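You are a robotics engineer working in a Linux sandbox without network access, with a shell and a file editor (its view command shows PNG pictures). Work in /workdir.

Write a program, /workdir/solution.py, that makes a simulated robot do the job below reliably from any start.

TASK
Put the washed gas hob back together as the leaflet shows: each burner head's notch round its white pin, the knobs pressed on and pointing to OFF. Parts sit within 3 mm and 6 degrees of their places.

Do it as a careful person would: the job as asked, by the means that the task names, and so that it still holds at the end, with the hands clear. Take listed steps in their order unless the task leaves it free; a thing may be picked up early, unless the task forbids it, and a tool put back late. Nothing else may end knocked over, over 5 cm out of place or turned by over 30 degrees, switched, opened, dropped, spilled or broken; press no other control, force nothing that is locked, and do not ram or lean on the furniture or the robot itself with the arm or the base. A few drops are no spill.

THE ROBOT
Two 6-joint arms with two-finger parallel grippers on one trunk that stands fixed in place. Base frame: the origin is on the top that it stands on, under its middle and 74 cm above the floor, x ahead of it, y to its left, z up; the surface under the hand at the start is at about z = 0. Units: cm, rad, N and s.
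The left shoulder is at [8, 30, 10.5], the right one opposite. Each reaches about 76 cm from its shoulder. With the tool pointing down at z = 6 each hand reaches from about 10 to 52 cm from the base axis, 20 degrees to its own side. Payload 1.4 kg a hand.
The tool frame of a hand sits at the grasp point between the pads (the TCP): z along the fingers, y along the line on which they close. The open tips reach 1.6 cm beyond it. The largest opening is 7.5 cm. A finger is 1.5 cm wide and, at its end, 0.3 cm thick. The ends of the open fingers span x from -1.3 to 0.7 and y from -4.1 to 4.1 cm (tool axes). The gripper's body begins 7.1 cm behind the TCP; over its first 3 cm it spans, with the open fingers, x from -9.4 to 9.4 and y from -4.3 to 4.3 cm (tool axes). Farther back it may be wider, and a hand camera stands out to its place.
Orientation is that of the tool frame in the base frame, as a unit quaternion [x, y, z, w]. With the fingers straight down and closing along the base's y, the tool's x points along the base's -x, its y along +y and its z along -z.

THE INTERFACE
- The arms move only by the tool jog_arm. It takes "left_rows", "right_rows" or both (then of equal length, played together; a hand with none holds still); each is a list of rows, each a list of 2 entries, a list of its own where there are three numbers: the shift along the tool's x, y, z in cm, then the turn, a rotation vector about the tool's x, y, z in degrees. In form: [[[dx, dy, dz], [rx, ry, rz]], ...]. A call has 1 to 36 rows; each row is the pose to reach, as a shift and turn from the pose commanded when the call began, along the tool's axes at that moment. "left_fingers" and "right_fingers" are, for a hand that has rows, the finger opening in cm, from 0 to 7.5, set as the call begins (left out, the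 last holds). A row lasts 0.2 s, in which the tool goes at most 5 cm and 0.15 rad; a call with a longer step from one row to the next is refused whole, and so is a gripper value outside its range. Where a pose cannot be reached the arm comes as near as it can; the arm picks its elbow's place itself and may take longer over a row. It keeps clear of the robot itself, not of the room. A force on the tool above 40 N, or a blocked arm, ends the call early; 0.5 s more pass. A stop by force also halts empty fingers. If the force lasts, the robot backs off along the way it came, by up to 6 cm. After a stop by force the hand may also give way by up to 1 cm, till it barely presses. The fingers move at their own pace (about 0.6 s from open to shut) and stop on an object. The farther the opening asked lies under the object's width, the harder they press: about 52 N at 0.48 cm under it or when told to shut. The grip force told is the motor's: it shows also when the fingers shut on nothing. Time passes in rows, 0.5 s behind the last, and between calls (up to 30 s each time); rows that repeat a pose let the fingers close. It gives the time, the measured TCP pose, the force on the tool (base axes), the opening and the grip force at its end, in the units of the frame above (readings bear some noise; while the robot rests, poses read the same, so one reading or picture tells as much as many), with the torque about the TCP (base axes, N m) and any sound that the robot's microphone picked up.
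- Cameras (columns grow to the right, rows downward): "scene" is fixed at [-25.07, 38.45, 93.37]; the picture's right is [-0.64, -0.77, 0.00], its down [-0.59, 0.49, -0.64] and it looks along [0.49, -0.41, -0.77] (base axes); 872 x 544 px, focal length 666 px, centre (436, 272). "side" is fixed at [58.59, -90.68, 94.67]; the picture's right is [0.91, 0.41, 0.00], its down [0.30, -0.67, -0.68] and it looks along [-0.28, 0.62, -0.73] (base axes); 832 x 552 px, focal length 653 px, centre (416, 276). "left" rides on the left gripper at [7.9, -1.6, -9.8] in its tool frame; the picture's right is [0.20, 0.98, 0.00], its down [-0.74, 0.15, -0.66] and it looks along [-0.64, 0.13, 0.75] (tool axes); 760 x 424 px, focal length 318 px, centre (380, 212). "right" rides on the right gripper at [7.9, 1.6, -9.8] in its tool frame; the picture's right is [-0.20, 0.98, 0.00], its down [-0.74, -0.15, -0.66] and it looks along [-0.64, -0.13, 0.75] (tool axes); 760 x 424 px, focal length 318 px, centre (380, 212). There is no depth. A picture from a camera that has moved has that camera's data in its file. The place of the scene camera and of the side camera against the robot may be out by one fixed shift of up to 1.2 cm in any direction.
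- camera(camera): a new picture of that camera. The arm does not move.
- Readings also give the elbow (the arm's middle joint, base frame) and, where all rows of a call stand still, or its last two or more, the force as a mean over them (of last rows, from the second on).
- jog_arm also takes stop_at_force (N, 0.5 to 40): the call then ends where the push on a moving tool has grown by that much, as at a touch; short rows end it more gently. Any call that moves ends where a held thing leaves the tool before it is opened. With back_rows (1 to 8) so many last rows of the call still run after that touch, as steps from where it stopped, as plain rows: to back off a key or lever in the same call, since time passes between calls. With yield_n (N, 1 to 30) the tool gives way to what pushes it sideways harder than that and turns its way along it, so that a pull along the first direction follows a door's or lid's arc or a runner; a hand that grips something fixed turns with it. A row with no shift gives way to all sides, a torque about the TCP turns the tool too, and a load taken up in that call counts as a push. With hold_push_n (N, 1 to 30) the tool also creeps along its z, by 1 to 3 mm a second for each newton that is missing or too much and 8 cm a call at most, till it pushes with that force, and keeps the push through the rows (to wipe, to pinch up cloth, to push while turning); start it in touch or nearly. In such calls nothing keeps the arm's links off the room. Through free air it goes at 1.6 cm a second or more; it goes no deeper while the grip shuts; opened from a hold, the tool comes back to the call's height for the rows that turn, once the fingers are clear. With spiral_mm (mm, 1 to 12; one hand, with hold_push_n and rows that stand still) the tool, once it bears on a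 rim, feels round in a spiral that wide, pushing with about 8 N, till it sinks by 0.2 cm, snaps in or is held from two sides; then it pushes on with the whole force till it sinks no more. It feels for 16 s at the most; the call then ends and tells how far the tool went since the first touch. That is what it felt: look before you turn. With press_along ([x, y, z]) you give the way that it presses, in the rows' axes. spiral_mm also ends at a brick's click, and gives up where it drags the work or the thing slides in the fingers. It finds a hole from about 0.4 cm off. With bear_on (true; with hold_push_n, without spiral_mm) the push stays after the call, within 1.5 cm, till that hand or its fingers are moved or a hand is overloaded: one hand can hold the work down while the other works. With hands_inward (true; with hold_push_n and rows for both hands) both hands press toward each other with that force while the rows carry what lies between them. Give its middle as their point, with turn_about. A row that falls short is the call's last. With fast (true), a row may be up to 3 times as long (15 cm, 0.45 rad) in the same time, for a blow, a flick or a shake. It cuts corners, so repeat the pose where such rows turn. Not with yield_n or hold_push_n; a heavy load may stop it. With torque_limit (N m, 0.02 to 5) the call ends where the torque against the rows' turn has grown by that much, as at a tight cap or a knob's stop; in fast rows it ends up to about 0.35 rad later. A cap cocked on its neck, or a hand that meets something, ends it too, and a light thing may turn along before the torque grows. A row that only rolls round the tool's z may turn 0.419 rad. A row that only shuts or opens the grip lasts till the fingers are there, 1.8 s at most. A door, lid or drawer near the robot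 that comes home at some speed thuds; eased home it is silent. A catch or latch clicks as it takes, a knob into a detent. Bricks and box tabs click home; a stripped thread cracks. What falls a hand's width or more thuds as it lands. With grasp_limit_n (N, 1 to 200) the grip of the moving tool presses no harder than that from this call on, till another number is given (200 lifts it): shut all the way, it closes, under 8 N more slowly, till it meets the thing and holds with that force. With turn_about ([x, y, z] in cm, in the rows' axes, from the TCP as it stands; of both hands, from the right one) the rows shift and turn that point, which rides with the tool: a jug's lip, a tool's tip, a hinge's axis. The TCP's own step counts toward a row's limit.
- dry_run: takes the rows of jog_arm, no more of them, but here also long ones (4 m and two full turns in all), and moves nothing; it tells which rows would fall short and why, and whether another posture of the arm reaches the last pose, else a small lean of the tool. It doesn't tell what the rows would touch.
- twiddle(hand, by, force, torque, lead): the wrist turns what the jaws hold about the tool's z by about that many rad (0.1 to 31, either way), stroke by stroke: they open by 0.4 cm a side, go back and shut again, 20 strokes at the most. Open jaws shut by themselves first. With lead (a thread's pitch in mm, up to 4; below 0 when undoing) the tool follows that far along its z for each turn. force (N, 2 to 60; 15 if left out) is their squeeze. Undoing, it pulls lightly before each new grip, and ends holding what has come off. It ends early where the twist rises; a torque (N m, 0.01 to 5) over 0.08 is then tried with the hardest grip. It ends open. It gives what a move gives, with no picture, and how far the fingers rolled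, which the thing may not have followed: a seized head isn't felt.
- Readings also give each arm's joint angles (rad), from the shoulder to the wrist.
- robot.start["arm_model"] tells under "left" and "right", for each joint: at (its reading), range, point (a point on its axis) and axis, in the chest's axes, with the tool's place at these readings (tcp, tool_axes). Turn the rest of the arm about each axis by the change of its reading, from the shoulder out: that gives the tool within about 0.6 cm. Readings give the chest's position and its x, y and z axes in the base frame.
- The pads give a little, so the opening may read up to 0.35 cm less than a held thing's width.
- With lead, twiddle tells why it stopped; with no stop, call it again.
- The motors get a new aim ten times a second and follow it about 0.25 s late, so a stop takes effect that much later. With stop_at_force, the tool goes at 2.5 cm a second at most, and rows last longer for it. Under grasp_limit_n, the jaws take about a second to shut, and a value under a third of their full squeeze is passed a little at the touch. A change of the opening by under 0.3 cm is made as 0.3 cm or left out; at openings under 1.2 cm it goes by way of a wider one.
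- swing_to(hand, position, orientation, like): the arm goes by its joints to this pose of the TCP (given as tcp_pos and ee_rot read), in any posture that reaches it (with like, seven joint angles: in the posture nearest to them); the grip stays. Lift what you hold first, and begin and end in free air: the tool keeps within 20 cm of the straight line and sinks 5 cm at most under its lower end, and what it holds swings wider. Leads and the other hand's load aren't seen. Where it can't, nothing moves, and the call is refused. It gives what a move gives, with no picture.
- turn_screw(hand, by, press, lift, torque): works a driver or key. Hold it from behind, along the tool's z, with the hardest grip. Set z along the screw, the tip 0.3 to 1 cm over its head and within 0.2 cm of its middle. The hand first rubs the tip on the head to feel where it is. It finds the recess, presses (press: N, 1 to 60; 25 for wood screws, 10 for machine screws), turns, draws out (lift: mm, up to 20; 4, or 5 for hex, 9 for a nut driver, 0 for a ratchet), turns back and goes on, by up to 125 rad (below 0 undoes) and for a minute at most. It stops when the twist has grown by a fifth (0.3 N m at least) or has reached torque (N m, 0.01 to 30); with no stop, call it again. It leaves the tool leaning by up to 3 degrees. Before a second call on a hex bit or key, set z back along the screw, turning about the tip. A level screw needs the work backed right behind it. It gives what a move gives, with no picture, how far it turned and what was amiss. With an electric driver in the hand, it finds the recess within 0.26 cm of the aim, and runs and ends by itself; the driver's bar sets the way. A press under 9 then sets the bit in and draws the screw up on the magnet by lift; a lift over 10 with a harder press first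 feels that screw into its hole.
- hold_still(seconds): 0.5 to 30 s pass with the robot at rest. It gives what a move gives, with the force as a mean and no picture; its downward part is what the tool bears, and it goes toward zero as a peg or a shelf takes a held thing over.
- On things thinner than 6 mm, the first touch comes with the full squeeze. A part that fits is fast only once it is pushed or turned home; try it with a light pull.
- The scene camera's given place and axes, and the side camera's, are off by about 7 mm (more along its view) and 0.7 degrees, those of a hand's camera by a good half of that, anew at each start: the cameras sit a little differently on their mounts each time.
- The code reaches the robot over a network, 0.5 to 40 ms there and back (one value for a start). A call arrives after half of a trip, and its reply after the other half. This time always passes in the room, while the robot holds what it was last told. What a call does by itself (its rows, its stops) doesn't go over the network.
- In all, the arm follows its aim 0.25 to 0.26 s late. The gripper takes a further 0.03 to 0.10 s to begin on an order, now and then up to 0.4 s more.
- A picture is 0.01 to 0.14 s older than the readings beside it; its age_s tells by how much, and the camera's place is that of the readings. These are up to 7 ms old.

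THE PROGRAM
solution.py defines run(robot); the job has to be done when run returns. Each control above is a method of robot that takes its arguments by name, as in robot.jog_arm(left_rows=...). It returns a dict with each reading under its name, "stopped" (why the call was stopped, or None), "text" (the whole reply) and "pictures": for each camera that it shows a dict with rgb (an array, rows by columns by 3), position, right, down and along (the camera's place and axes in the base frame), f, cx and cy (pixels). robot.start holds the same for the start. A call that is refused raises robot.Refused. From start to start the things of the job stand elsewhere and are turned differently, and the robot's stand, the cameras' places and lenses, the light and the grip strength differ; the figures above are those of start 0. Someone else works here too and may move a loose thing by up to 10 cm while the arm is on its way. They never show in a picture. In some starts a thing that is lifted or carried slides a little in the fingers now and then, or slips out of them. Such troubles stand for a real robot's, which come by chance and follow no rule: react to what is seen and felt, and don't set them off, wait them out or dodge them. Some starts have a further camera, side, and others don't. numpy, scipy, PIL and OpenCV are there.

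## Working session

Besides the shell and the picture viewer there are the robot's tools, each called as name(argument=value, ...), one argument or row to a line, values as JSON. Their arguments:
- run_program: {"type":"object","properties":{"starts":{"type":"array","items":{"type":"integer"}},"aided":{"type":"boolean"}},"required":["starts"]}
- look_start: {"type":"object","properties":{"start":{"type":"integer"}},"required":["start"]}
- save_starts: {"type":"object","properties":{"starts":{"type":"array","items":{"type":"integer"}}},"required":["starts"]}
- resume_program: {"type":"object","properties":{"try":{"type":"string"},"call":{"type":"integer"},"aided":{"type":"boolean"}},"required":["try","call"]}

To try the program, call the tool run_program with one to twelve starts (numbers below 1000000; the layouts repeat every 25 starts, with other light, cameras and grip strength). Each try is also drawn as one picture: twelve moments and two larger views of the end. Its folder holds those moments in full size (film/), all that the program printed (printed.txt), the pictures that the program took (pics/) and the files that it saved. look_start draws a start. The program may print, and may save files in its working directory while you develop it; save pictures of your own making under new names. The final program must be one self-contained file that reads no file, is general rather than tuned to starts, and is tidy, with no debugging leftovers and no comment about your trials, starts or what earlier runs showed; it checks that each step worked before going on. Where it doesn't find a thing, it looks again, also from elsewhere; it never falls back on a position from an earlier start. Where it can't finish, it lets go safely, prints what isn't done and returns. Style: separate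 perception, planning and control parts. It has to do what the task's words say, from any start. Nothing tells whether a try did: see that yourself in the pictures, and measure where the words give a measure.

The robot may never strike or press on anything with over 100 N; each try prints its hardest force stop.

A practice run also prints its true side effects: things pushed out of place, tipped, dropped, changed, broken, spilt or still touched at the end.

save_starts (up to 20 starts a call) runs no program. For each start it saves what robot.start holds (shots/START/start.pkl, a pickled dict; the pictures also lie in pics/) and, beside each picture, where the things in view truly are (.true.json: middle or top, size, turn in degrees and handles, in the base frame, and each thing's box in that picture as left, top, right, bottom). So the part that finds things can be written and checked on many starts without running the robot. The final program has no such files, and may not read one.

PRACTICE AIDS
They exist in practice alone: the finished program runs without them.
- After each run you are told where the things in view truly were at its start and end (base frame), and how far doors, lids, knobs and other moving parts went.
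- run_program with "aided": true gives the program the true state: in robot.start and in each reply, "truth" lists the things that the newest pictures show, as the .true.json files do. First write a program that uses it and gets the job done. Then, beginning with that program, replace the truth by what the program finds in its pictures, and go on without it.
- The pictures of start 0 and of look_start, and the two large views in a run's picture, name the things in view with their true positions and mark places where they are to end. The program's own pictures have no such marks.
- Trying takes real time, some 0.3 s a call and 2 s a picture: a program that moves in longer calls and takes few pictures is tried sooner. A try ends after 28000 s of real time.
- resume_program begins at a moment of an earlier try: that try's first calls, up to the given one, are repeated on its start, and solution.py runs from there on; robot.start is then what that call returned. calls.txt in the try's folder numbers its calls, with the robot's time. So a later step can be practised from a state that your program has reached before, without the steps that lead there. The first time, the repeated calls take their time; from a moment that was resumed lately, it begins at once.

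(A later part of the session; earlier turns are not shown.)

```bash
cd /workdir; cat > tl.py <<'EOF'
import json,glob,pickle,numpy as np
def things(s):
    out={}
    for f in sorted(glob.glob(f'shots/{s}/pics/*.true.json')):
        for t in json.load(open(f))['things']:
            out[(t['name'],tuple(t['centre']))]=t
    return list(out.values())
if __name__=='__main__':
    for s in range(25):
        d=pickle.load(open(f'shots/{s}/start.pkl','rb'))
        print('==',s,list(d['pictures']),d['left_tcp_pos'],d['right_tcp_pos'],d['chest position'],{c:(p['rgb'].shape[:2],p['f']) for c,p in d['pictures'].items()}, d['pictures']['scene']['position'])
        for t in sorted(things(s),key=lambda t:t['name']):
            print('   ',t['name'],t['centre'],t['size'],t['yaw'],t['tilt'],{k:v for k,v in t.items() if k not in('name','centre','size','yaw','tilt','foot_top_z','box')} or '')
EOF
python3 tl.py | head -330
```

```text
== 0 ['scene', 'right', 'left', 'side'] [39.27, 29.57, 12.58] [39.31, -29.65, 12.78] [0.01, -0.0, 10.5] {'scene': ((544, 872), 665.9), 'right': ((424, 760), 317.7), 'left': ((424, 760), 317.7), 'side': ((552, 832), 652.9)} [-25.07  38.45  93.37]
    clamping knob [18.5, 51.5, 0.9] [2.8, 2.8, 1.7] -90.0 0 
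    hob knob [48.7, 4.4, 1.5] [3.6, 3.6, 2.9] 179.0 0 
    hob knob [14.9, -38.9, 1.5] [3.6, 3.6, 2.9] 134.0 0 
    hob leaflet [63.8, -23.9, 13.3] [42.0, 19.3, 26.5] -92.0 0 
    large burner cap [20.4, -22.9, 0.8] [5.8, 5.8, 1.5] 177.0 0 
    large burner head [21.4, -14.4, 1.3] [5.6, 5.6, 2.6] 97.0 0 
    limescaled spray plate [28.5, 50.5, 0.8] [4.9, 4.9, 1.6] -90.0 0 
    new spray plate [39.5, 50.5, 0.8] [4.9, 4.9, 1.6] -90.0 0 
    pan support [56.7, 24.8, 3.1] [13.8, 13.8, 6.2] 157.0 0 
    pan support [15.1, -63.2, 3.1] [13.8, 13.8, 6.2] 94.0 0 
    small burner cap [19.1, 19.8, 0.8] [4.6, 4.6, 1.5] -8.0 0 
    small burner head [18.8, -31.1, 1.3] [4.5, 4.4, 2.6] -55.0 0 
    spill ring [34.0, 8.6, 0.9] [11.8, 11.8, 1.8] -135.0 0 
    spill ring [37.2, -48.7, 0.9] [11.8, 11.8, 1.8] -81.0 0 
    spray head leaflet [56.4, 65.5, 13.3] [42.0, 19.3, 26.5] -90.0 0 
== 1 ['scene', 'right', 'left', 'side'] [39.69, 29.55, 12.77] [16.15, -54.22, 12.7] [-0.02, 0.02, 10.49] {'scene': ((544, 872), 565.9), 'right': ((424, 760), 317.7), 'left': ((424, 760), 317.7), 'side': ((552, 832), 602.9)} [-17.   -73.47 102.62]
    bearing ring [28.5, -81.0, 0.5] [3.2, 3.0, 0.9] -90.0 0 
    bearing ring [28.5, -88.5, 0.5] [3.2, 3.0, 0.9] -90.0 0 
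    hob knob [17.6, -17.3, 1.5] [3.6, 3.6, 2.9] 34.0 0 
    hob knob [22.5, -28.2, 1.5] [3.6, 3.6, 2.9] 120.0 0 
    large burner cap [10.7, -55.3, 0.8] [5.8, 5.8, 1.5] 161.0 0 
    large burner head [8.7, -15.9, 1.3] [5.6, 5.6, 2.6] 83.0 0 
    limescaled spray plate [28.5, 50.5, 0.8] [4.9, 4.9, 1.6] -90.0 0 
    new spray plate [39.5, 50.5, 0.8] [4.9, 4.9, 1.6] -90.0 0 
    pan support [41.8, 28.3, 3.1] [13.8, 13.8, 6.2] -71.0 0 
    pan support [38.0, -68.3, 3.1] [13.8, 13.8, 6.2] 13.0 0 
    small burner cap [26.8, 18.0, 0.8] [4.6, 4.6, 1.5] -150.0 0 
    small burner head [17.8, -39.1, 1.3] [4.5, 4.4, 2.6] 136.0 0 
    spill ring [41.2, 8.0, 0.9] [11.8, 11.8, 1.8] -107.0 0 
    spill ring [56.6, -51.1, 0.9] [11.8, 11.8, 1.8] 100.0 0 
    spray head leaflet [56.4, 65.5, 13.3] [42.0, 19.3, 26.5] -90.0 0 
    thumb nut [36.5, -85.0, 0.9] [3.6, 3.6, 1.8] -90.0 0 
== 2 ['scene', 'right', 'left', 'side'] [39.71, 29.61, 12.2] [16.18, -54.22, 12.47] [-0.01, -0.01, 10.5] {'scene': ((544, 872), 747.3), 'right': ((424, 760), 317.7), 'left': ((424, 760), 317.7), 'side': ((552, 832), 503.9)} [-20.33  54.73 139.27]
    bearing ring [28.5, -81.0, 0.5] [3.2, 3.0, 0.9] -90.0 0 
    bearing ring [28.5, -88.5, 0.5] [3.2, 3.0, 0.9] -90.0 0 
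    clamping knob [18.5, 51.5, 0.9] [2.8, 2.8, 1.7] -90.0 0 
    hob knob [23.7, -16.3, 1.5] [3.6, 3.6, 2.9] 72.0 0 
    hob knob [17.3, -31.0, 1.5] [3.6, 3.6, 2.9] -12.0 0 
    large burner cap [6.8, -48.1, 0.8] [5.8, 5.8, 1.5] 83.0 0 
    large burner head [15.9, 1.7, 1.3] [5.6, 5.6, 2.6] 170.0 0 
    limescaled spray plate [28.5, 50.5, 0.8] [4.9, 4.9, 1.6] -90.0 0 
    new spray plate [39.5, 50.5, 0.8] [4.9, 4.9, 1.6] -90.0 0 
    pan support [56.1, 25.0, 3.1] [13.8, 13.8, 6.2] -157.0 0 
    pan support [50.7, -64.6, 3.1] [13.8, 13.8, 6.2] -101.0 0 
    small burner cap [20.2, 19.2, 0.8] [4.6, 4.6, 1.5] 76.0 0 
    small burner head [36.1, -64.6, 1.3] [4.5, 4.4, 2.6] -4.0 0 
    spill ring [35.1, 7.8, 0.9] [11.8, 11.8, 1.8] -64.0 0 
    spill ring [26.8, -47.5, 0.9] [11.8, 11.8, 1.8] -31.0 0 
    thumb nut [36.5, -85.0, 0.9] [3.6, 3.6, 1.8] -90.0 0 
== 3 ['scene', 'right', 'left', 'side'] [39.71, 29.52, 11.1] [39.64, -29.62, 12.66] [-0.0, 0.0, 10.49] {'scene': ((544, 872), 678.7), 'right': ((424, 760), 317.7), 'left': ((424, 760), 317.7), 'side': ((552, 832), 711.4)} [-29.52  41.72  78.35]
    clamping knob [18.5, 51.5, 0.9] [2.8, 2.8, 1.7] -90.0 0 
    hob knob [21.0, -6.1, 1.5] [3.6, 3.6, 2.9] -75.0 0 
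    hob knob [7.3, -43.4, 1.5] [3.6, 3.6, 2.9] -10.0 0 
    hob leaflet [63.5, -25.2, 13.3] [42.0, 19.3, 26.5] -89.0 0 
    large burner cap [22.8, -67.1, 0.8] [5.8, 5.8, 1.5] 10.0 0 
    large burner head [43.6, 25.1, 1.3] [5.6, 5.6, 2.6] -151.0 0 
    limescaled spray plate [28.5, 50.5, 0.8] [4.9, 4.9, 1.6] -90.0 0 
    new spray plate [39.5, 50.5, 0.8] [4.9, 4.9, 1.6] -90.0 0 
    pan support [28.1, 26.6, 3.1] [13.8, 13.8, 6.2] 139.0 0 
    pan support [50.3, -68.1, 3.1] [13.8, 13.8, 6.2] -4.0 0 
    small burner cap [31.2, 1.9, 0.8] [4.6, 4.6, 1.5] 103.0 0 
    small burner head [17.3, -30.4, 1.3] [4.5, 4.4, 2.6] -39.0 0 
    spill ring [51.7, 9.1, 0.9] [11.8, 11.8, 1.8] -101.0 0 
    spill ring [31.5, -49.4, 0.9] [11.8, 11.8, 1.8] -130.0 0 
    spray head leaflet [56.4, 65.5, 13.3] [42.0, 19.3, 26.5] -90.0 0 
== 4 ['scene', 'right', 'left', 'side'] [39.77, 29.5, 12.09] [39.71, -29.56, 12.44] [-0.01, -0.0, 10.5] {'scene': ((544, 872), 632.6), 'right': ((424, 760), 317.7), 'left': ((424, 760), 317.7), 'side': ((552, 832), 536.7)} [-10.76 -36.35 101.92]
    bearing ring [23.5, -26.0, 0.5] [3.2, 3.0, 0.9] -90.0 0 
    bearing ring [23.5, -33.5, 0.5] [3.2, 3.0, 0.9] -90.0 0 
    end plug [39.1, -32.8, 1.0] [2.2, 2.2, 3.3] -115.0 90 
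    end plug [39.1, -25.7, 1.0] [2.2, 2.2, 3.3] -65.0 90 
    hob knob [15.4, 74.3, 1.5] [3.6, 3.6, 2.9] -22.0 0 
    hob knob [15.1, 25.2, 1.5] [3.6, 3.6, 2.9] -36.0 0 
    hob leaflet [58.1, 39.0, 13.3] [42.0, 19.3, 26.5] -91.0 0 
    large burner cap [21.0, 6.0, 0.8] [5.8, 5.8, 1.5] 146.0 0 
    large burner head [17.6, 64.6, 1.3] [5.6, 5.6, 2.6] -39.0 0 
    pan support [31.3, 85.7, 3.1] [13.8, 13.8, 6.2] 86.0 0 
    pan support [46.3, -12.1, 3.1] [13.8, 13.8, 6.2] -138.0 0 
    small burner cap [0.6, 70.8, 0.8] [4.6, 4.6, 1.5] 80.0 0 
    small burner head [15.5, -4.7, 1.3] [4.5, 4.4, 2.6] -154.0 0 
    spill ring [35.5, 67.3, 0.9] [11.8, 11.8, 1.8] 8.0 0 
    spill ring [38.6, 7.3, 0.9] [11.8, 11.8, 1.8] 116.0 0 
    thumb nut [31.5, -30.0, 0.9] [3.6, 3.6, 1.8] -90.0 0 
== 5 ['scene', 'right', 'left', 'side'] [39.82, 29.56, 12.05] [16.09, -54.23, 12.4] [-0.01, 0.01, 10.51] {'scene': ((544, 872), 747.3), 'right': ((424, 760), 317.7), 'left': ((424, 760), 317.7), 'side': ((552, 832), 676.7)} [-41.81 -87.97 129.76]
    bearing ring [28.5, -86.0, 0.5] [3.2, 3.0, 0.9] -90.0 0 
    bearing ring [28.5, -93.5, 0.5] [3.2, 3.0, 0.9] -90.0 0 
    hob knob [27.9, 19.7, 1.5] [3.6, 3.6, 2.9] -74.0 0 
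    hob knob [14.4, -63.0, 1.5] [3.6, 3.6, 2.9] 151.0 0 
    large burner cap [6.0, -57.6, 0.8] [5.8, 5.8, 1.5] 98.0 0 
    large burner head [20.4, -7.2, 1.3] [5.6, 5.6, 2.6] 137.0 0 
    limescaled spray plate [28.5, 45.5, 0.8] [4.9, 4.9, 1.6] -90.0 0 
    new spray plate [39.5, 45.5, 0.8] [4.9, 4.9, 1.6] -90.0 0 
    pan support [48.1, 18.2, 3.1] [13.8, 13.8, 6.2] -174.0 0 
    pan support [53.1, -71.6, 3.1] [13.8, 13.8, 6.2] 40.0 0 
    small burner cap [19.2, 8.8, 0.8] [4.6, 4.6, 1.5] 12.0 0 
    small burner head [19.3, -39.5, 1.3] [4.5, 4.4, 2.6] -58.0 0 
    spill ring [46.7, -0.1, 0.9] [11.8, 11.8, 1.8] -98.0 0 
    spill ring [32.2, -57.8, 0.9] [11.8, 11.8, 1.8] -74.0 0 
    spray head leaflet [56.4, 60.5, 13.3] [42.0, 19.3, 26.5] -90.0 0 
    thumb nut [36.5, -90.0, 0.9] [3.6, 3.6, 1.8] -90.0 0 
== 6 ['scene', 'right', 'left', 'side'] [39.41, 29.51, 12.19] [16.11, -54.05, 12.44] [0.01, 0.01, 10.5] {'scene': ((544, 872), 747.3), 'right': ((424, 760), 317.7), 'left': ((424, 760), 317.7), 'side': ((552, 832), 758.3)} [-31.94  61.92 114.75]
    bearing ring [28.5, -81.0, 0.5] [3.2, 3.0, 0.9] -90.0 0 
    bearing ring [28.5, -88.5, 0.5] [3.2, 3.0, 0.9] -90.0 0 
    hob knob [11.1, -10.1, 1.5] [3.6, 3.6, 2.9] 5.0 0 
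    hob knob [13.6, -54.9, 1.5] [3.6, 3.6, 2.9] -155.0 0 
    large burner cap [20.9, -61.1, 0.8] [5.8, 5.8, 1.5] -86.0 0 
    large burner head [21.6, -19.9, 1.3] [5.6, 5.6, 2.6] 85.0 0 
    limescaled spray plate [28.5, 50.5, 0.8] [4.9, 4.9, 1.6] -90.0 0 
    new spray plate [39.5, 50.5, 0.8] [4.9, 4.9, 1.6] -90.0 0 
    pan support [30.4, 26.4, 3.1] [13.8, 13.8, 6.2] 56.0 0 
    pan support [45.2, -65.4, 3.1] [13.8, 13.8, 6.2] 18.0 0 
    small burner cap [18.9, 9.2, 0.8] [4.6, 4.6, 1.5] 116.0 0 
    small burner head [21.2, -47.2, 1.3] [4.5, 4.4, 2.6] -53.0 0 
    spill ring [35.0, 4.7, 0.9] [11.8, 11.8, 1.8] 164.0 0 
    spill ring [38.1, -47.2, 0.9] [11.8, 11.8, 1.8] 179.0 0 
    spray head leaflet [56.4, 65.5, 13.3] [42.0, 19.3, 26.5] -90.0 0 
    thumb nut [36.5, -85.0, 0.9] [3.6, 3.6, 1.8] -90.0 0 
== 7 ['scene', 'right', 'left', 'side'] [39.66, 29.59, 12.12] [39.76, -29.61, 12.43] [-0.01, -0.01, 10.5] {'scene': ((544, 872), 713.3), 'right': ((424, 760), 317.7), 'left': ((424, 760), 317.7), 'side': ((552, 832), 648.7)} [  16.72 -128.03  107.33]
    clamping knob [18.5, 46.5, 0.9] [2.8, 2.8, 1.7] -90.0 0 
    hob knob [6.5, 14.4, 1.5] [3.6, 3.6, 2.9] 32.0 0 
    hob knob [24.2, -33.6, 1.5] [3.6, 3.6, 2.9] -15.0 0 
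    hob leaflet [63.4, -28.3, 13.3] [42.0, 19.3, 26.5] -86.0 0 
    large burner cap [24.3, -51.8, 0.8] [5.8, 5.8, 1.5] 157.0 0 
    large burner head [22.7, -16.3, 1.3] [5.6, 5.6, 2.6] -167.0 0 
    limescaled spray plate [28.5, 45.5, 0.8] [4.9, 4.9, 1.6] -90.0 0 
    new spray plate [39.5, 45.5, 0.8] [4.9, 4.9, 1.6] -90.0 0 
    pan support [32.6, 21.5, 3.1] [13.8, 13.8, 6.2] -3.0 0 
    pan support [30.5, -72.2, 3.1] [13.8, 13.8, 6.2] 6.0 0 
    small burner cap [22.7, -4.7, 0.8] [4.6, 4.6, 1.5] -75.0 0 
    small burner head [1.6, -51.4, 1.3] [4.5, 4.4, 2.6] 61.0 0 
    spill ring [36.7, 2.9, 0.9] [11.8, 11.8, 1.8] 83.0 0 
    spill ring [40.8, -52.9, 0.9] [11.8, 11.8, 1.8] -92.0 0 
    spray head leaflet [56.4, 60.5, 13.3] [42.0, 19.3, 26.5] -90.0 0 
== 8 ['scene', 'right', 'left', 'side'] [39.69, 29.56, 12.13] [16.04, -54.0, 12.4] [0.01, -0.01, 10.5] {'scene': ((544, 872), 561.7), 'right': ((424, 760), 317.7), 'left': ((424, 760), 317.7), 'side': ((552, 832), 470.8)} [-13.54  23.71 108.5 ]
    bearing ring [28.5, -81.0, 0.5] [3.2, 3.0, 0.9] -90.0 0 
    bearing ring [28.5, -88.5, 0.5] [3.2, 3.0, 0.9] -90.0 0 
    clamping knob [18.5, 51.5, 0.9] [2.8, 2.8, 1.7] -90.0 0 
    hob knob [21.9, -5.3, 1.5] [3.6, 3.6, 2.9] 37.0 0 
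    hob knob [22.9, -29.6, 1.5] [3.6, 3.6, 2.9] -167.0 0 
    large burner cap [21.0, -47.0, 0.8] [5.8, 5.8, 1.5] 1.0 0 
    large burner head [22.1, -16.5, 1.3] [5.6, 5.6, 2.6] 53.0 0 
    limescaled spray plate [28.5, 50.5, 0.8] [4.9, 4.9, 1.6] -90.0 0 
    new spray plate [39.5, 50.5, 0.8] [4.9, 4.9, 1.6] -90.0 0 
    pan support [54.4, 24.1, 3.1] [13.8, 13.8, 6.2] 98.0 0 
    pan support [56.5, -69.5, 3.1] [13.8, 13.8, 6.2] -107.0 0 
    small burner cap [17.6, 16.1, 0.8] [4.6, 4.6, 1.5] -66.0 0 
    small burner head [19.8, -37.9, 1.3] [4.5, 4.4, 2.6] -82.0 0 
    spill ring [34.9, 6.0, 0.9] [11.8, 11.8, 1.8] 94.0 0 
    spill ring [36.1, -53.0, 0.9] [11.8, 11.8, 1.8] -128.0 0 
    thumb nut [36.5, -85.0, 0.9] [3.6, 3.6, 1.8] -90.0 0 
== 9 ['scene', 'right', 'left', 'side'] [30.37, 29.62, 14.11] [39.74, -29.56, 12.57] [-0.01, 0.0, 10.51] {'scene': ((544, 872), 747.3), 'right': ((424, 760), 317.7), 'left': ((424, 760), 317.7), 'side': ((552, 832), 758.3)} [  75.01 -141.22  129.97]
    bearing ring [70.4, -58.3, 0.5] [3.2, 3.0, 0.9] -45.0 0 
    hob knob [10.8, -7.6, 1.5] [3.6, 3.6, 2.9] -44.0 0 
    hob knob [33.2, -31.7, 1.5] [3.6, 3.6, 2.9] 138.0 0 
    hob leaflet [54.1, 5.0, 13.3] [42.0, 19.3, 26.5] -47.0 0 
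    large burner cap [24.1, -30.4, 0.8] [5.8, 5.8, 1.5] -48.0 0 
    large burner head [6.5, -14.7, 1.3] [5.6, 5.6, 2.6] -36.0 0 
    pan support [-13.1, 13.6, 3.1] [13.8, 13.8, 6.2] -164.0 0 
    pan support [69.7, -35.6, 3.1] [13.8, 13.8, 6.2] 42.0 0 
    small burner cap [22.8, 26.7, 0.8] [4.6, 4.6, 1.5] 121.0 0 
    small burner head [54.2, -53.6, 1.3] [4.5, 4.4, 2.6] -34.0 0 
    spill ring [16.6, 9.8, 0.9] [11.8, 11.8, 1.8] 163.0 0 
    spill ring [53.4, -27.3, 0.9] [11.8, 11.8, 1.8] 60.0 0 
== 10 ['scene', 'right', 'left', 'side'] [39.5, 29.55, 12.13] [16.1, -54.07, 12.43] [0.01, -0.02, 10.51] {'scene': ((544, 872), 742.2), 'right': ((424, 760), 317.7), 'left': ((424, 760), 317.7), 'side': ((552, 832), 734.1)} [-10.42  61.95 123.09]
    bearing ring [28.5, -81.0, 0.5] [3.2, 3.0, 0.9] -90.0 0 
    bearing ring [28.5, -88.5, 0.5] [3.2, 3.0, 0.9] -90.0 0 
    end plug [44.1, -80.7, 1.0] [2.2, 2.2, 3.3] -65.0 90 
    hob knob [21.9, -26.9, 1.5] [3.6, 3.6, 2.9] -114.0 0 
    hob knob [14.4, -45.8, 1.5] [3.6, 3.6, 2.9] 88.0 0 
    large burner cap [14.3, -20.3, 0.8] [5.8, 5.8, 1.5] -13.0 0 
    large burner head [15.8, -8.0, 1.3] [5.6, 5.6, 2.6] -168.0 0 
    new spray plate [39.5, 50.5, 0.8] [4.9, 4.9, 1.6] -90.0 0 
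    pan support [22.0, 25.6, 3.1] [13.8, 13.8, 6.2] 66.0 0 
    pan support [40.4, -66.4, 3.1] [13.8, 13.8, 6.2] 171.0 0 
    small burner cap [25.6, 1.3, 0.8] [4.6, 4.6, 1.5] -125.0 0 
    small burner head [22.6, -40.2, 1.3] [4.5, 4.4, 2.6] 156.0 0 
    spill ring [39.5, 3.9, 0.9] [11.8, 11.8, 1.8] -113.0 0 
    spill ring [40.3, -47.6, 0.9] [11.8, 11.8, 1.8] -64.0 0 
    spray head leaflet [56.4, 65.5, 13.3] [42.0, 19.3, 26.5] -90.0 0 
    thumb nut [36.5, -85.0, 0.9] [3.6, 3.6, 1.8] -90.0 0 
== 11 ['scene', 'right', 'left', 'side'] [39.61, 29.56, 12.09] [39.64, -29.56, 12.45] [-0.02, -0.01, 10.51] {'scene': ((544, 872), 747.3), 'right': ((424, 760), 317.7), 'left': ((424, 760), 317.7), 'side': ((552, 832), 711.6)} [-11.75 110.91 137.54]
    bearing ring [28.5, -28.5, 0.5] [3.2, 3.0, 0.9] -90.0 0 
    bearing ring [28.5, -21.0, 0.5] [3.2, 3.0, 0.9] -90.0 0 
    end plug [44.1, -27.8, 1.0] [2.2, 2.2, 3.3] -115.0 90 
    end plug [44.1, -20.7, 1.0] [2.2, 2.2, 3.3] -65.0 90 
    hob knob [18.9, 44.9, 1.5] [3.6, 3.6, 2.9] -47.0 0 
    hob knob [16.6, 54.7, 1.5] [3.6, 3.6, 2.9] -167.0 0 
    hob leaflet [64.3, 37.5, 13.3] [42.0, 19.3, 26.5] -89.0 0 
    large burner cap [22.6, 35.5, 0.8] [5.8, 5.8, 1.5] 119.0 0 
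    large burner head [27.7, 68.7, 1.3] [5.6, 5.6, 2.6] -45.0 0 
    pan support [38.2, 85.7, 3.1] [13.8, 13.8, 6.2] -66.0 0 
    pan support [37.5, -9.2, 3.1] [13.8, 13.8, 6.2] -90.0 0 
    small burner cap [19.0, 69.0, 0.8] [4.6, 4.6, 1.5] -98.0 0 
    small burner head [16.6, 21.1, 1.3] [4.5, 4.4, 2.6] 45.0 0 
    spill ring [42.8, 65.3, 0.9] [11.8, 11.8, 1.8] 168.0 0 
    spill ring [36.9, 11.5, 0.9] [11.8, 11.8, 1.8] -163.0 0 
    thumb nut [36.5, -25.0, 0.9] [3.6, 3.6, 1.8] -90.0 0 
== 12 ['scene', 'right', 'left', 'side'] [39.79, 29.57, 12.02] [16.01, -53.99, 12.42] [0.0, -0.0, 10.5] {'scene': ((544, 872), 747.3), 'right': ((424, 760), 317.7), 'left': ((424, 760), 317.7), 'side': ((552, 832), 704.8)} [-68.19  98.64 112.  ]
    bearing ring [28.5, -81.0, 0.5] [3.2, 3.0, 0.9] -90.0 0 
    bearing ring [28.5, -88.5, 0.5] [3.2, 3.0, 0.9] -90.0 0 
    clamping knob [18.5, 51.5, 0.9] [2.8, 2.8, 1.7] -90.0 0 
    hob knob [22.5, -36.4, 1.5] [3.6, 3.6, 2.9] -63.0 0 
    hob knob [40.4, -46.5, 1.5] [3.6, 3.6, 2.9] 119.0 0 
    large burner cap [14.7, -8.6, 0.8] [5.8, 5.8, 1.5] 89.0 0 
    large burner head [20.1, 26.4, 1.3] [5.6, 5.6, 2.6] -50.0 0 
    limescaled spray plate [28.5, 50.5, 0.8] [4.9, 4.9, 1.6] -90.0 0 
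    new spray plate [39.5, 50.5, 0.8] [4.9, 4.9, 1.6] -90.0 0 
    pan support [37.8, 26.6, 3.1] [13.8, 13.8, 6.2] -93.0 0 
    pan support [44.4, -66.9, 3.1] [13.8, 13.8, 6.2] -168.0 0 
    small burner cap [21.8, 3.4, 0.8] [4.6, 4.6, 1.5] -32.0 0 
    small burner head [25.4, -54.7, 1.3] [4.5, 4.4, 2.6] 12.0 0 
    spill ring [34.5, 4.9, 0.9] [11.8, 11.8, 1.8] -93.0 0 
    spill ring [54.6, -46.7, 0.9] [11.8, 11.8, 1.8] 168.0 0 
    thumb nut [36.5, -85.0, 0.9] [3.6, 3.6, 1.8] -90.0 0 
== 13 ['scene', 'right', 'left', 'side'] [39.72, 29.55, 12.11] [18.46, -53.25, 12.41] [0.01, 0.01, 10.5] {'scene': ((544, 872), 747.3), 'right': ((424, 760), 317.7), 'left': ((424, 760), 317.7), 'side': ((552, 832), 758.3)} [-26.65  41.48  74.58]
    bearing ring [28.5, -81.0, 0.5] [3.2, 3.0, 0.9] -90.0 0 
    bearing ring [28.5, -88.5, 0.5] [3.2, 3.0, 0.9] -90.0 0 
    end plug [44.1, -80.7, 1.0] [2.2, 2.2, 3.3] -65.0 90 
    hob knob [15.7, 3.4, 1.5] [3.6, 3.6, 2.9] 118.0 0 
    hob knob [45.0, -60.5, 1.5] [3.6, 3.6, 2.9] 138.0 0 
    large burner cap [19.4, -40.9, 0.8] [5.8, 5.8, 1.5] 96.0 0 
    large burner head [23.0, -21.9, 1.3] [5.6, 5.6, 2.6] 61.0 0 
    limescaled spray plate [28.5, 50.5, 0.8] [4.9, 4.9, 1.6] -90.0 0 
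    new spray plate [39.5, 50.5, 0.8] [4.9, 4.9, 1.6] -90.0 0 
    pan support [54.6, 11.0, 3.1] [13.8, 13.8, 6.2] 171.0 0 
    pan support [15.5, -64.4, 3.1] [13.8, 13.8, 6.2] -12.0 0 
    small burner cap [32.8, 22.5, 0.8] [4.6, 4.6, 1.5] 125.0 0 
    small burner head [4.0, -44.5, 1.3] [4.5, 4.4, 2.6] 163.0 0 
    spill ring [38.5, 7.8, 0.9] [11.8, 11.8, 1.8] -8.0 0 
    spill ring [33.6, -46.4, 0.9] [11.8, 11.8, 1.8] 103.0 0 
    thumb nut [36.5, -85.0, 0.9] [3.6, 3.6, 1.8] -90.0 0 
== 14 ['scene', 'right', 'left', 'side'] [39.68, 29.58, 12.27] [39.69, -29.53, 12.59] [0.01, 0.01, 10.5] {'scene': ((544, 872), 747.3), 'right': ((424, 760), 317.7), 'left': ((424, 760), 317.7), 'side': ((552, 832), 758.3)} [-56.22  66.49  96.86]
    clamping knob [13.5, 46.5, 0.9] [2.8, 2.8, 1.7] -90.0 0 
    hob knob [17.2, -20.6, 1.5] [3.6, 3.6, 2.9] 167.0 0 
    hob knob [18.7, -60.5, 1.5] [3.6, 3.6, 2.9] -55.0 0 
    hob leaflet [58.4, -25.9, 13.3] [42.0, 19.3, 26.5] -88.0 0 
    large burner cap [7.9, -45.4, 0.8] [5.8, 5.8, 1.5] -29.0 0 
    large burner head [7.9, -15.1, 1.3] [5.6, 5.6, 2.6] -43.0 0 
    limescaled spray plate [23.5, 45.5, 0.8] [4.9, 4.9, 1.6] -90.0 0 
    new spray plate [34.5, 45.5, 0.8] [4.9, 4.9, 1.6] -90.0 0 
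    pan support [41.5, 23.2, 3.1] [13.8, 13.8, 6.2] 80.0 0 
    pan support [26.8, -73.2, 3.1] [13.8, 13.8, 6.2] -172.0 0 
    small burner cap [15.0, -5.6, 0.8] [4.6, 4.6, 1.5] 37.0 0 
    small burner head [16.4, -30.4, 1.3] [4.5, 4.4, 2.6] -140.0 0 
    spill ring [37.3, 3.9, 0.9] [11.8, 11.8, 1.8] -103.0 0 
    spill ring [51.2, -58.5, 0.9] [11.8, 11.8, 1.8] 55.0 0 
    spray head leaflet [51.4, 60.5, 13.3] [42.0, 19.3, 26.5] -90.0 0 
== 15 ['scene', 'right', 'left', 'side'] [39.69, 29.53, 12.15] [39.73, -29.58, 12.44] [0.01, -0.01, 10.53] {'scene': ((544, 872), 747.3), 'right': ((424, 760), 317.7), 'left': ((424, 760), 317.7), 'side': ((552, 832), 654.6)} [-37.73 119.74 130.78]
    clamping knob [18.5, 51.5, 0.9] [2.8, 2.8, 1.7] -90.0 0 
    hob knob [15.8, -15.9, 1.5] [3.6, 3.6, 2.9] -128.0 0 
    hob knob [21.8, -34.1, 1.5] [3.6, 3.6, 2.9] -34.0 0 
    hob leaflet [61.5, -31.0, 13.3] [42.0, 19.3, 26.5] -91.0 0 
    large burner cap [7.9, -60.8, 0.8] [5.8, 5.8, 1.5] 147.0 0 
    large burner head [34.8, 15.3, 1.3] [5.6, 5.6, 2.6] -45.0 0 
    limescaled spray plate [28.5, 50.5, 0.8] [4.9, 4.9, 1.6] -90.0 0 
    new spray plate [39.5, 50.5, 0.8] [4.9, 4.9, 1.6] -90.0 0 
    pan support [50.3, 29.7, 3.1] [13.8, 13.8, 6.2] 158.0 0 
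    pan support [36.8, -69.0, 3.1] [13.8, 13.8, 6.2] -9.0 0 
    small burner cap [15.1, 0.5, 0.8] [4.6, 4.6, 1.5] -42.0 0 
    small burner head [21.9, -52.7, 1.3] [4.5, 4.4, 2.6] 99.0 0 
    spill ring [54.8, 6.1, 0.9] [11.8, 11.8, 1.8] -58.0 0 
    spill ring [37.0, -51.2, 0.9] [11.8, 11.8, 1.8] 36.0 0 
    spray head leaflet [56.4, 65.5, 13.3] [42.0, 19.3, 26.5] -90.0 0 
== 16 ['scene', 'right', 'left', 'side'] [29.83, 24.31, 12.59] [39.33, -29.63, 12.78] [-0.0, 0.0, 10.48] {'scene': ((544, 872), 747.3), 'right': ((424, 760), 317.7), 'left': ((424, 760), 317.7), 'side': ((552, 832), 535.0)} [  23.05 -103.97  128.77]
    bearing ring [70.4, -58.3, 0.5] [3.2, 3.0, 0.9] -45.0 0 
    hob knob [14.2, -15.5, 1.5] [3.6, 3.6, 2.9] -95.0 0 
    hob knob [35.0, -35.3, 1.5] [3.6, 3.6, 2.9] -122.0 0 
    hob leaflet [54.1, 8.4, 13.3] [42.0, 19.3, 26.5] -47.0 0 
    large burner cap [27.7, -28.4, 0.8] [5.8, 5.8, 1.5] -38.0 0 
    large burner head [17.6, 37.9, 1.3] [5.6, 5.6, 2.6] 168.0 0 
    pan support [-8.5, 21.0, 3.1] [13.8, 13.8, 6.2] 148.0 0 
    pan support [78.3, -30.7, 3.1] [13.8, 13.8, 6.2] -15.0 0 
    small burner cap [2.1, -9.6, 0.8] [4.6, 4.6, 1.5] 115.0 0 
    small burner head [61.5, -47.0, 1.3] [4.5, 4.4, 2.6] 101.0 0 
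    spill ring [17.3, 9.5, 0.9] [11.8, 11.8, 1.8] -90.0 0 
    spill ring [51.4, -28.9, 0.9] [11.8, 11.8, 1.8] 28.0 0 
== 17 ['scene', 'right', 'left', 'side'] [39.66, 29.57, 12.13] [39.72, -29.54, 12.48] [0.0, -0.01, 10.51] {'scene': ((544, 872), 747.3), 'right': ((424, 760), 317.7), 'left': ((424, 760), 317.7), 'side': ((552, 832), 619.0)} [-40.85 144.47 151.92]
    bearing ring [28.5, -28.5, 0.5] [3.2, 3.0, 0.9] -90.0 0 
    bearing ring [28.5, -21.0, 0.5] [3.2, 3.0, 0.9] -90.0 0 
    end plug [44.1, -27.8, 1.0] [2.2, 2.2, 3.3] -115.0 90 
    end plug [44.1, -20.7, 1.0] [2.2, 2.2, 3.3] -65.0 90 
    hob knob [23.4, 35.0, 1.5] [3.6, 3.6, 2.9] 2.0 0 
    hob knob [18.9, 42.4, 1.5] [3.6, 3.6, 2.9] -14.0 0 
    hob leaflet [63.3, 45.4, 13.3] [42.0, 19.3, 26.5] -88.0 0 
    large burner cap [30.1, -4.9, 0.8] [5.8, 5.8, 1.5] 135.0 0 
    large burner head [18.4, 64.0, 1.3] [5.6, 5.6, 2.6] -70.0 0 
    pan support [41.2, 90.0, 3.1] [13.8, 13.8, 6.2] 63.0 0 
    pan support [57.1, 2.4, 3.1] [13.8, 13.8, 6.2] 68.0 0 
    small burner cap [23.2, 82.8, 0.8] [4.6, 4.6, 1.5] -82.0 0 
    small burner head [9.6, 5.8, 1.3] [4.5, 4.4, 2.6] 14.0 0 
    spill ring [38.6, 67.2, 0.9] [11.8, 11.8, 1.8] -144.0 0 
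    spill ring [28.0, 12.4, 0.9] [11.8, 11.8, 1.8] -51.0 0 
    thumb nut [36.5, -25.0, 0.9] [3.6, 3.6, 1.8] -90.0 0 
== 18 ['scene', 'right', 'left', 'side'] [39.69, 29.57, 12.13] [39.65, -29.59, 12.44] [0.01, 0.01, 10.48] {'scene': ((544, 872), 573.2), 'right': ((424, 760), 317.7), 'left': ((424, 760), 317.7), 'side': ((552, 832), 671.7)} [  2.58  96.04 110.98]
    bearing ring [28.5, -28.5, 0.5] [3.2, 3.0, 0.9] -90.0 0 
    bearing ring [28.5, -21.0, 0.5] [3.2, 3.0, 0.9] -90.0 0 
    end plug [44.1, -27.8, 1.0] [2.2, 2.2, 3.3] -115.0 90 
    end plug [44.1, -20.7, 1.0] [2.2, 2.2, 3.3] -65.0 90 
    hob knob [12.3, 45.1, 1.5] [3.6, 3.6, 2.9] 25.0 0 
    hob knob [24.1, 30.3, 1.5] [3.6, 3.6, 2.9] -115.0 0 
    large burner cap [8.8, 7.5, 0.8] [5.8, 5.8, 1.5] -74.0 0 
    large burner head [21.7, 60.2, 1.3] [5.6, 5.6, 2.6] -126.0 0 
    pan support [45.0, 87.1, 3.1] [13.8, 13.8, 6.2] -177.0 0 
    pan support [54.7, -9.4, 3.1] [13.8, 13.8, 6.2] -2.0 0 
    small burner cap [13.8, 71.3, 0.8] [4.6, 4.6, 1.5] 156.0 0 
    small burner head [20.9, 23.3, 1.3] [4.5, 4.4, 2.6] -150.0 0 
    spill ring [44.2, 69.0, 0.9] [11.8, 11.8, 1.8] 78.0 0 
    spill ring [37.6, 12.0, 0.9] [11.8, 11.8, 1.8] -80.0 0 
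    thumb nut [36.5, -25.0, 0.9] [3.6, 3.6, 1.8] -90.0 0 
    wash arm [27.0, -55.0, 1.2] [38.0, 5.4, 2.4] -90.0 0 
== 19 ['scene', 'right', 'left', 'side'] [39.58, 29.5, 12.08] [16.09, -54.14, 12.42] [-0.0, 0.01, 10.48] {'scene': ((544, 872), 548.7), 'right': ((424, 760), 317.7), 'left': ((424, 760), 317.7), 'side': ((552, 832), 758.3)} [ -8.25  27.78 109.87]
    bearing ring [28.5, -86.0, 0.5] [3.2, 3.0, 0.9] -90.0 0 
    clamping knob [18.5, 46.5, 0.9] [2.8, 2.8, 1.7] -90.0 0 
    hob knob [16.9, -12.3, 1.5] [3.6, 3.6, 2.9] 32.0 0 
    hob knob [24.3, -46.8, 1.5] [3.6, 3.6, 2.9] 72.0 0 
    large burner cap [33.4, -66.9, 0.8] [5.8, 5.8, 1.5] 63.0 0 
    large burner head [14.2, 0.5, 1.3] [5.6, 5.6, 2.6] -158.0 0 
    limescaled spray plate [28.5, 45.5, 0.8] [4.9, 4.9, 1.6] -90.0 0 
    new spray plate [39.5, 45.5, 0.8] [4.9, 4.9, 1.6] -90.0 0 
    pan support [55.1, 20.2, 3.1] [13.8, 13.8, 6.2] -47.0 0 
    pan support [48.0, -72.5, 3.1] [13.8, 13.8, 6.2] 114.0 0 
    small burner cap [17.2, 13.6, 0.8] [4.6, 4.6, 1.5] 140.0 0 
    small burner head [13.6, -49.7, 1.3] [4.5, 4.4, 2.6] 27.0 0 
    spill ring [30.9, 3.9, 0.9] [11.8, 11.8, 1.8] 124.0 0 
    spill ring [41.2, -53.1, 0.9] [11.8, 11.8, 1.8] 19.0 0 
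    spray head leaflet [56.4, 60.5, 13.3] [42.0, 19.3, 26.5] -90.0 0 
    thumb nut [36.5, -90.0, 0.9] [3.6, 3.6, 1.8] -90.0 0 
== 20 ['scene', 'right', 'left', 'side'] [39.75, 29.58, 13.28] [16.27, -54.04, 12.71] [-0.01, -0.02, 10.51] {'scene': ((544, 872), 673.8), 'right': ((424, 760), 317.7), 'left': ((424, 760), 317.7), 'side': ((552, 832), 758.3)} [-23.07  52.93  86.54]
    bearing ring [28.5, -81.0, 0.5] [3.2, 3.0, 0.9] -90.0 0 
    bearing ring [28.5, -88.5, 0.5] [3.2, 3.0, 0.9] -90.0 0 
```

```bash
cd /workdir; python3 tl.py | tail -n +328 | grep -v -E "bearing|spray|thumb|plug|clamping"; python3 -c "
from PIL import Image
for k in range(0,25,6):
    im=Image.new('RGB',(872*2,544*3))
    for i,s in enumerate(range(k,min(k+6,25))):
        im.paste(Image.open(f'shots/{s}/pics/000_scene.png'),((i%2)*872,(i//2)*544))
    im.save(f'/tmp/scene_{k}.png')
"
```

```text
== 20 ['scene', 'right', 'left', 'side'] [39.75, 29.58, 13.28] [16.27, -54.04, 12.71] [-0.01, -0.02, 10.51] {'scene': ((544, 872), 673.8), 'right': ((424, 760), 317.7), 'left': ((424, 760), 317.7), 'side': ((552, 832), 758.3)} [-23.07  52.93  86.54]
    hob knob [19.3, -10.2, 1.5] [3.6, 3.6, 2.9] 78.0 0 
    hob knob [18.4, -36.9, 1.5] [3.6, 3.6, 2.9] 107.0 0 
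    large burner cap [28.3, -44.0, 0.8] [5.8, 5.8, 1.5] 36.0 0 
    large burner head [14.8, -19.6, 1.3] [5.6, 5.6, 2.6] -162.0 0 
    pan support [42.4, 27.9, 3.1] [13.8, 13.8, 6.2] -36.0 0 
    pan support [46.0, -66.6, 3.1] [13.8, 13.8, 6.2] -97.0 0 
    small burner cap [16.4, 21.1, 0.8] [4.6, 4.6, 1.5] -115.0 0 
    spill ring [33.4, 8.4, 0.9] [11.8, 11.8, 1.8] 42.0 0 
    spill ring [43.5, -48.5, 0.9] [11.8, 11.8, 1.8] -75.0 0 
== 21 ['scene', 'right', 'left', 'side'] [39.73, 29.58, 12.53] [17.17, -53.66, 12.67] [-0.02, -0.0, 10.51] {'scene': ((544, 872), 718.2), 'right': ((424, 760), 317.7), 'left': ((424, 760), 317.7), 'side': ((552, 832), 758.3)} [-33.53  43.59  81.36]
    hob knob [42.7, 0.7, 1.5] [3.6, 3.6, 2.9] -36.0 0 
    hob knob [12.4, -39.5, 1.5] [3.6, 3.6, 2.9] 23.0 0 
    large burner cap [21.1, -48.3, 0.8] [5.8, 5.8, 1.5] 109.0 0 
    large burner head [11.2, -17.1, 1.3] [5.6, 5.6, 2.6] -76.0 0 
    pan support [42.0, 26.1, 3.1] [13.8, 13.8, 6.2] 157.0 0 
    pan support [43.2, -67.1, 3.1] [13.8, 13.8, 6.2] 135.0 0 
    small burner cap [25.0, 16.6, 0.8] [4.6, 4.6, 1.5] -75.0 0 
    small burner head [11.5, -58.6, 1.3] [4.5, 4.4, 2.6] -81.0 0 
    spill ring [29.9, 5.3, 0.9] [11.8, 11.8, 1.8] 169.0 0 
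    spill ring [38.0, -48.0, 0.9] [11.8, 11.8, 1.8] -110.0 0 
== 22 ['scene', 'right', 'left', 'side'] [39.73, 29.58, 12.12] [39.64, -29.61, 12.48] [-0.01, -0.0, 10.5] {'scene': ((544, 872), 747.3), 'right': ((424, 760), 317.7), 'left': ((424, 760), 317.7), 'side': ((552, 832), 758.3)} [-32.9  107.72  73.23]
    hob knob [25.2, 60.0, 1.5] [3.6, 3.6, 2.9] -74.0 0 
    hob knob [15.8, 41.0, 1.5] [3.6, 3.6, 2.9] -149.0 0 
    hob leaflet [58.6, 38.1, 13.3] [42.0, 19.3, 26.5] -89.0 0 
    large burner cap [40.1, 9.3, 0.8] [5.8, 5.8, 1.5] 5.0 0 
    large burner head [18.5, 61.6, 1.3] [5.6, 5.6, 2.6] 2.0 0 
    pan support [41.7, 81.2, 3.1] [13.8, 13.8, 6.2] -20.0 0 
    pan support [43.3, -5.1, 3.1] [13.8, 13.8, 6.2] -97.0 0 
    small burner cap [23.6, 79.5, 0.8] [4.6, 4.6, 1.5] -41.0 0 
    small burner head [12.1, 9.1, 1.3] [4.5, 4.4, 2.6] 66.0 0 
    spill ring [36.3, 59.6, 0.9] [11.8, 11.8, 1.8] 172.0 0 
    spill ring [22.1, -11.8, 0.9] [11.8, 11.8, 1.8] -88.0 0 
== 23 ['scene', 'right', 'left', 'side'] [39.69, 29.58, 12.07] [39.62, -29.58, 12.45] [0.01, -0.01, 10.5] {'scene': ((544, 872), 747.3), 'right': ((424, 760), 317.7), 'left': ((424, 760), 317.7), 'side': ((552, 832), 631.8)} [ -45.7  -131.85   90.45]
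    hob knob [23.6, -1.4, 1.5] [3.6, 3.6, 2.9] 67.0 0 
    hob knob [9.3, -55.2, 1.5] [3.6, 3.6, 2.9] -55.0 0 
    hob leaflet [58.7, -25.6, 13.3] [42.0, 19.3, 26.5] -87.0 0 
    large burner cap [1.4, -45.9, 0.8] [5.8, 5.8, 1.5] -167.0 0 
    large burner head [10.3, -7.7, 1.3] [5.6, 5.6, 2.6] 84.0 0 
    pan support [29.9, 19.7, 3.1] [13.8, 13.8, 6.2] 117.0 0 
    pan support [31.8, -73.6, 3.1] [13.8, 13.8, 6.2] 94.0 0 
    small burner cap [12.2, -16.0, 0.8] [4.6, 4.6, 1.5] 72.0 0 
    small burner head [13.0, -41.2, 1.3] [4.5, 4.4, 2.6] -54.0 0 
    spill ring [38.5, -0.5, 0.9] [11.8, 11.8, 1.8] 12.0 0 
    spill ring [34.7, -54.8, 0.9] [11.8, 11.8, 1.8] -121.0 0 
== 24 ['scene', 'right', 'left', 'side'] [39.66, 29.57, 12.12] [8.6, -64.01, 12.56] [0.0, -0.02, 10.5] {'scene': ((544, 872), 747.3), 'right': ((424, 760), 317.7), 'left': ((424, 760), 317.7), 'side': ((552, 832), 758.3)} [-55.09  57.53 109.79]
    hob knob [17.7, -21.6, 1.5] [3.6, 3.6, 2.9] -88.0 0 
    hob knob [18.5, -44.3, 1.5] [3.6, 3.6, 2.9] -172.0 0 
    large burner cap [19.7, -61.0, 0.8] [5.8, 5.8, 1.5] 136.0 0 
    large burner head [11.9, 12.3, 1.3] [5.6, 5.6, 2.6] -113.0 0 
    pan support [49.9, 28.6, 3.1] [13.8, 13.8, 6.2] -95.0 0 
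    pan support [39.7, -68.9, 3.1] [13.8, 13.8, 6.2] -87.0 0 
    small burner cap [22.9, -10.6, 0.8] [4.6, 4.6, 1.5] -172.0 0 
    small burner head [12.0, -50.0, 1.3] [4.5, 4.4, 2.6] -87.0 0 
    spill ring [41.5, 3.9, 0.9] [11.8, 11.8, 1.8] 140.0 0 
    spill ring [38.2, -47.0, 0.9] [11.8, 11.8, 1.8] -114.0 0 
```

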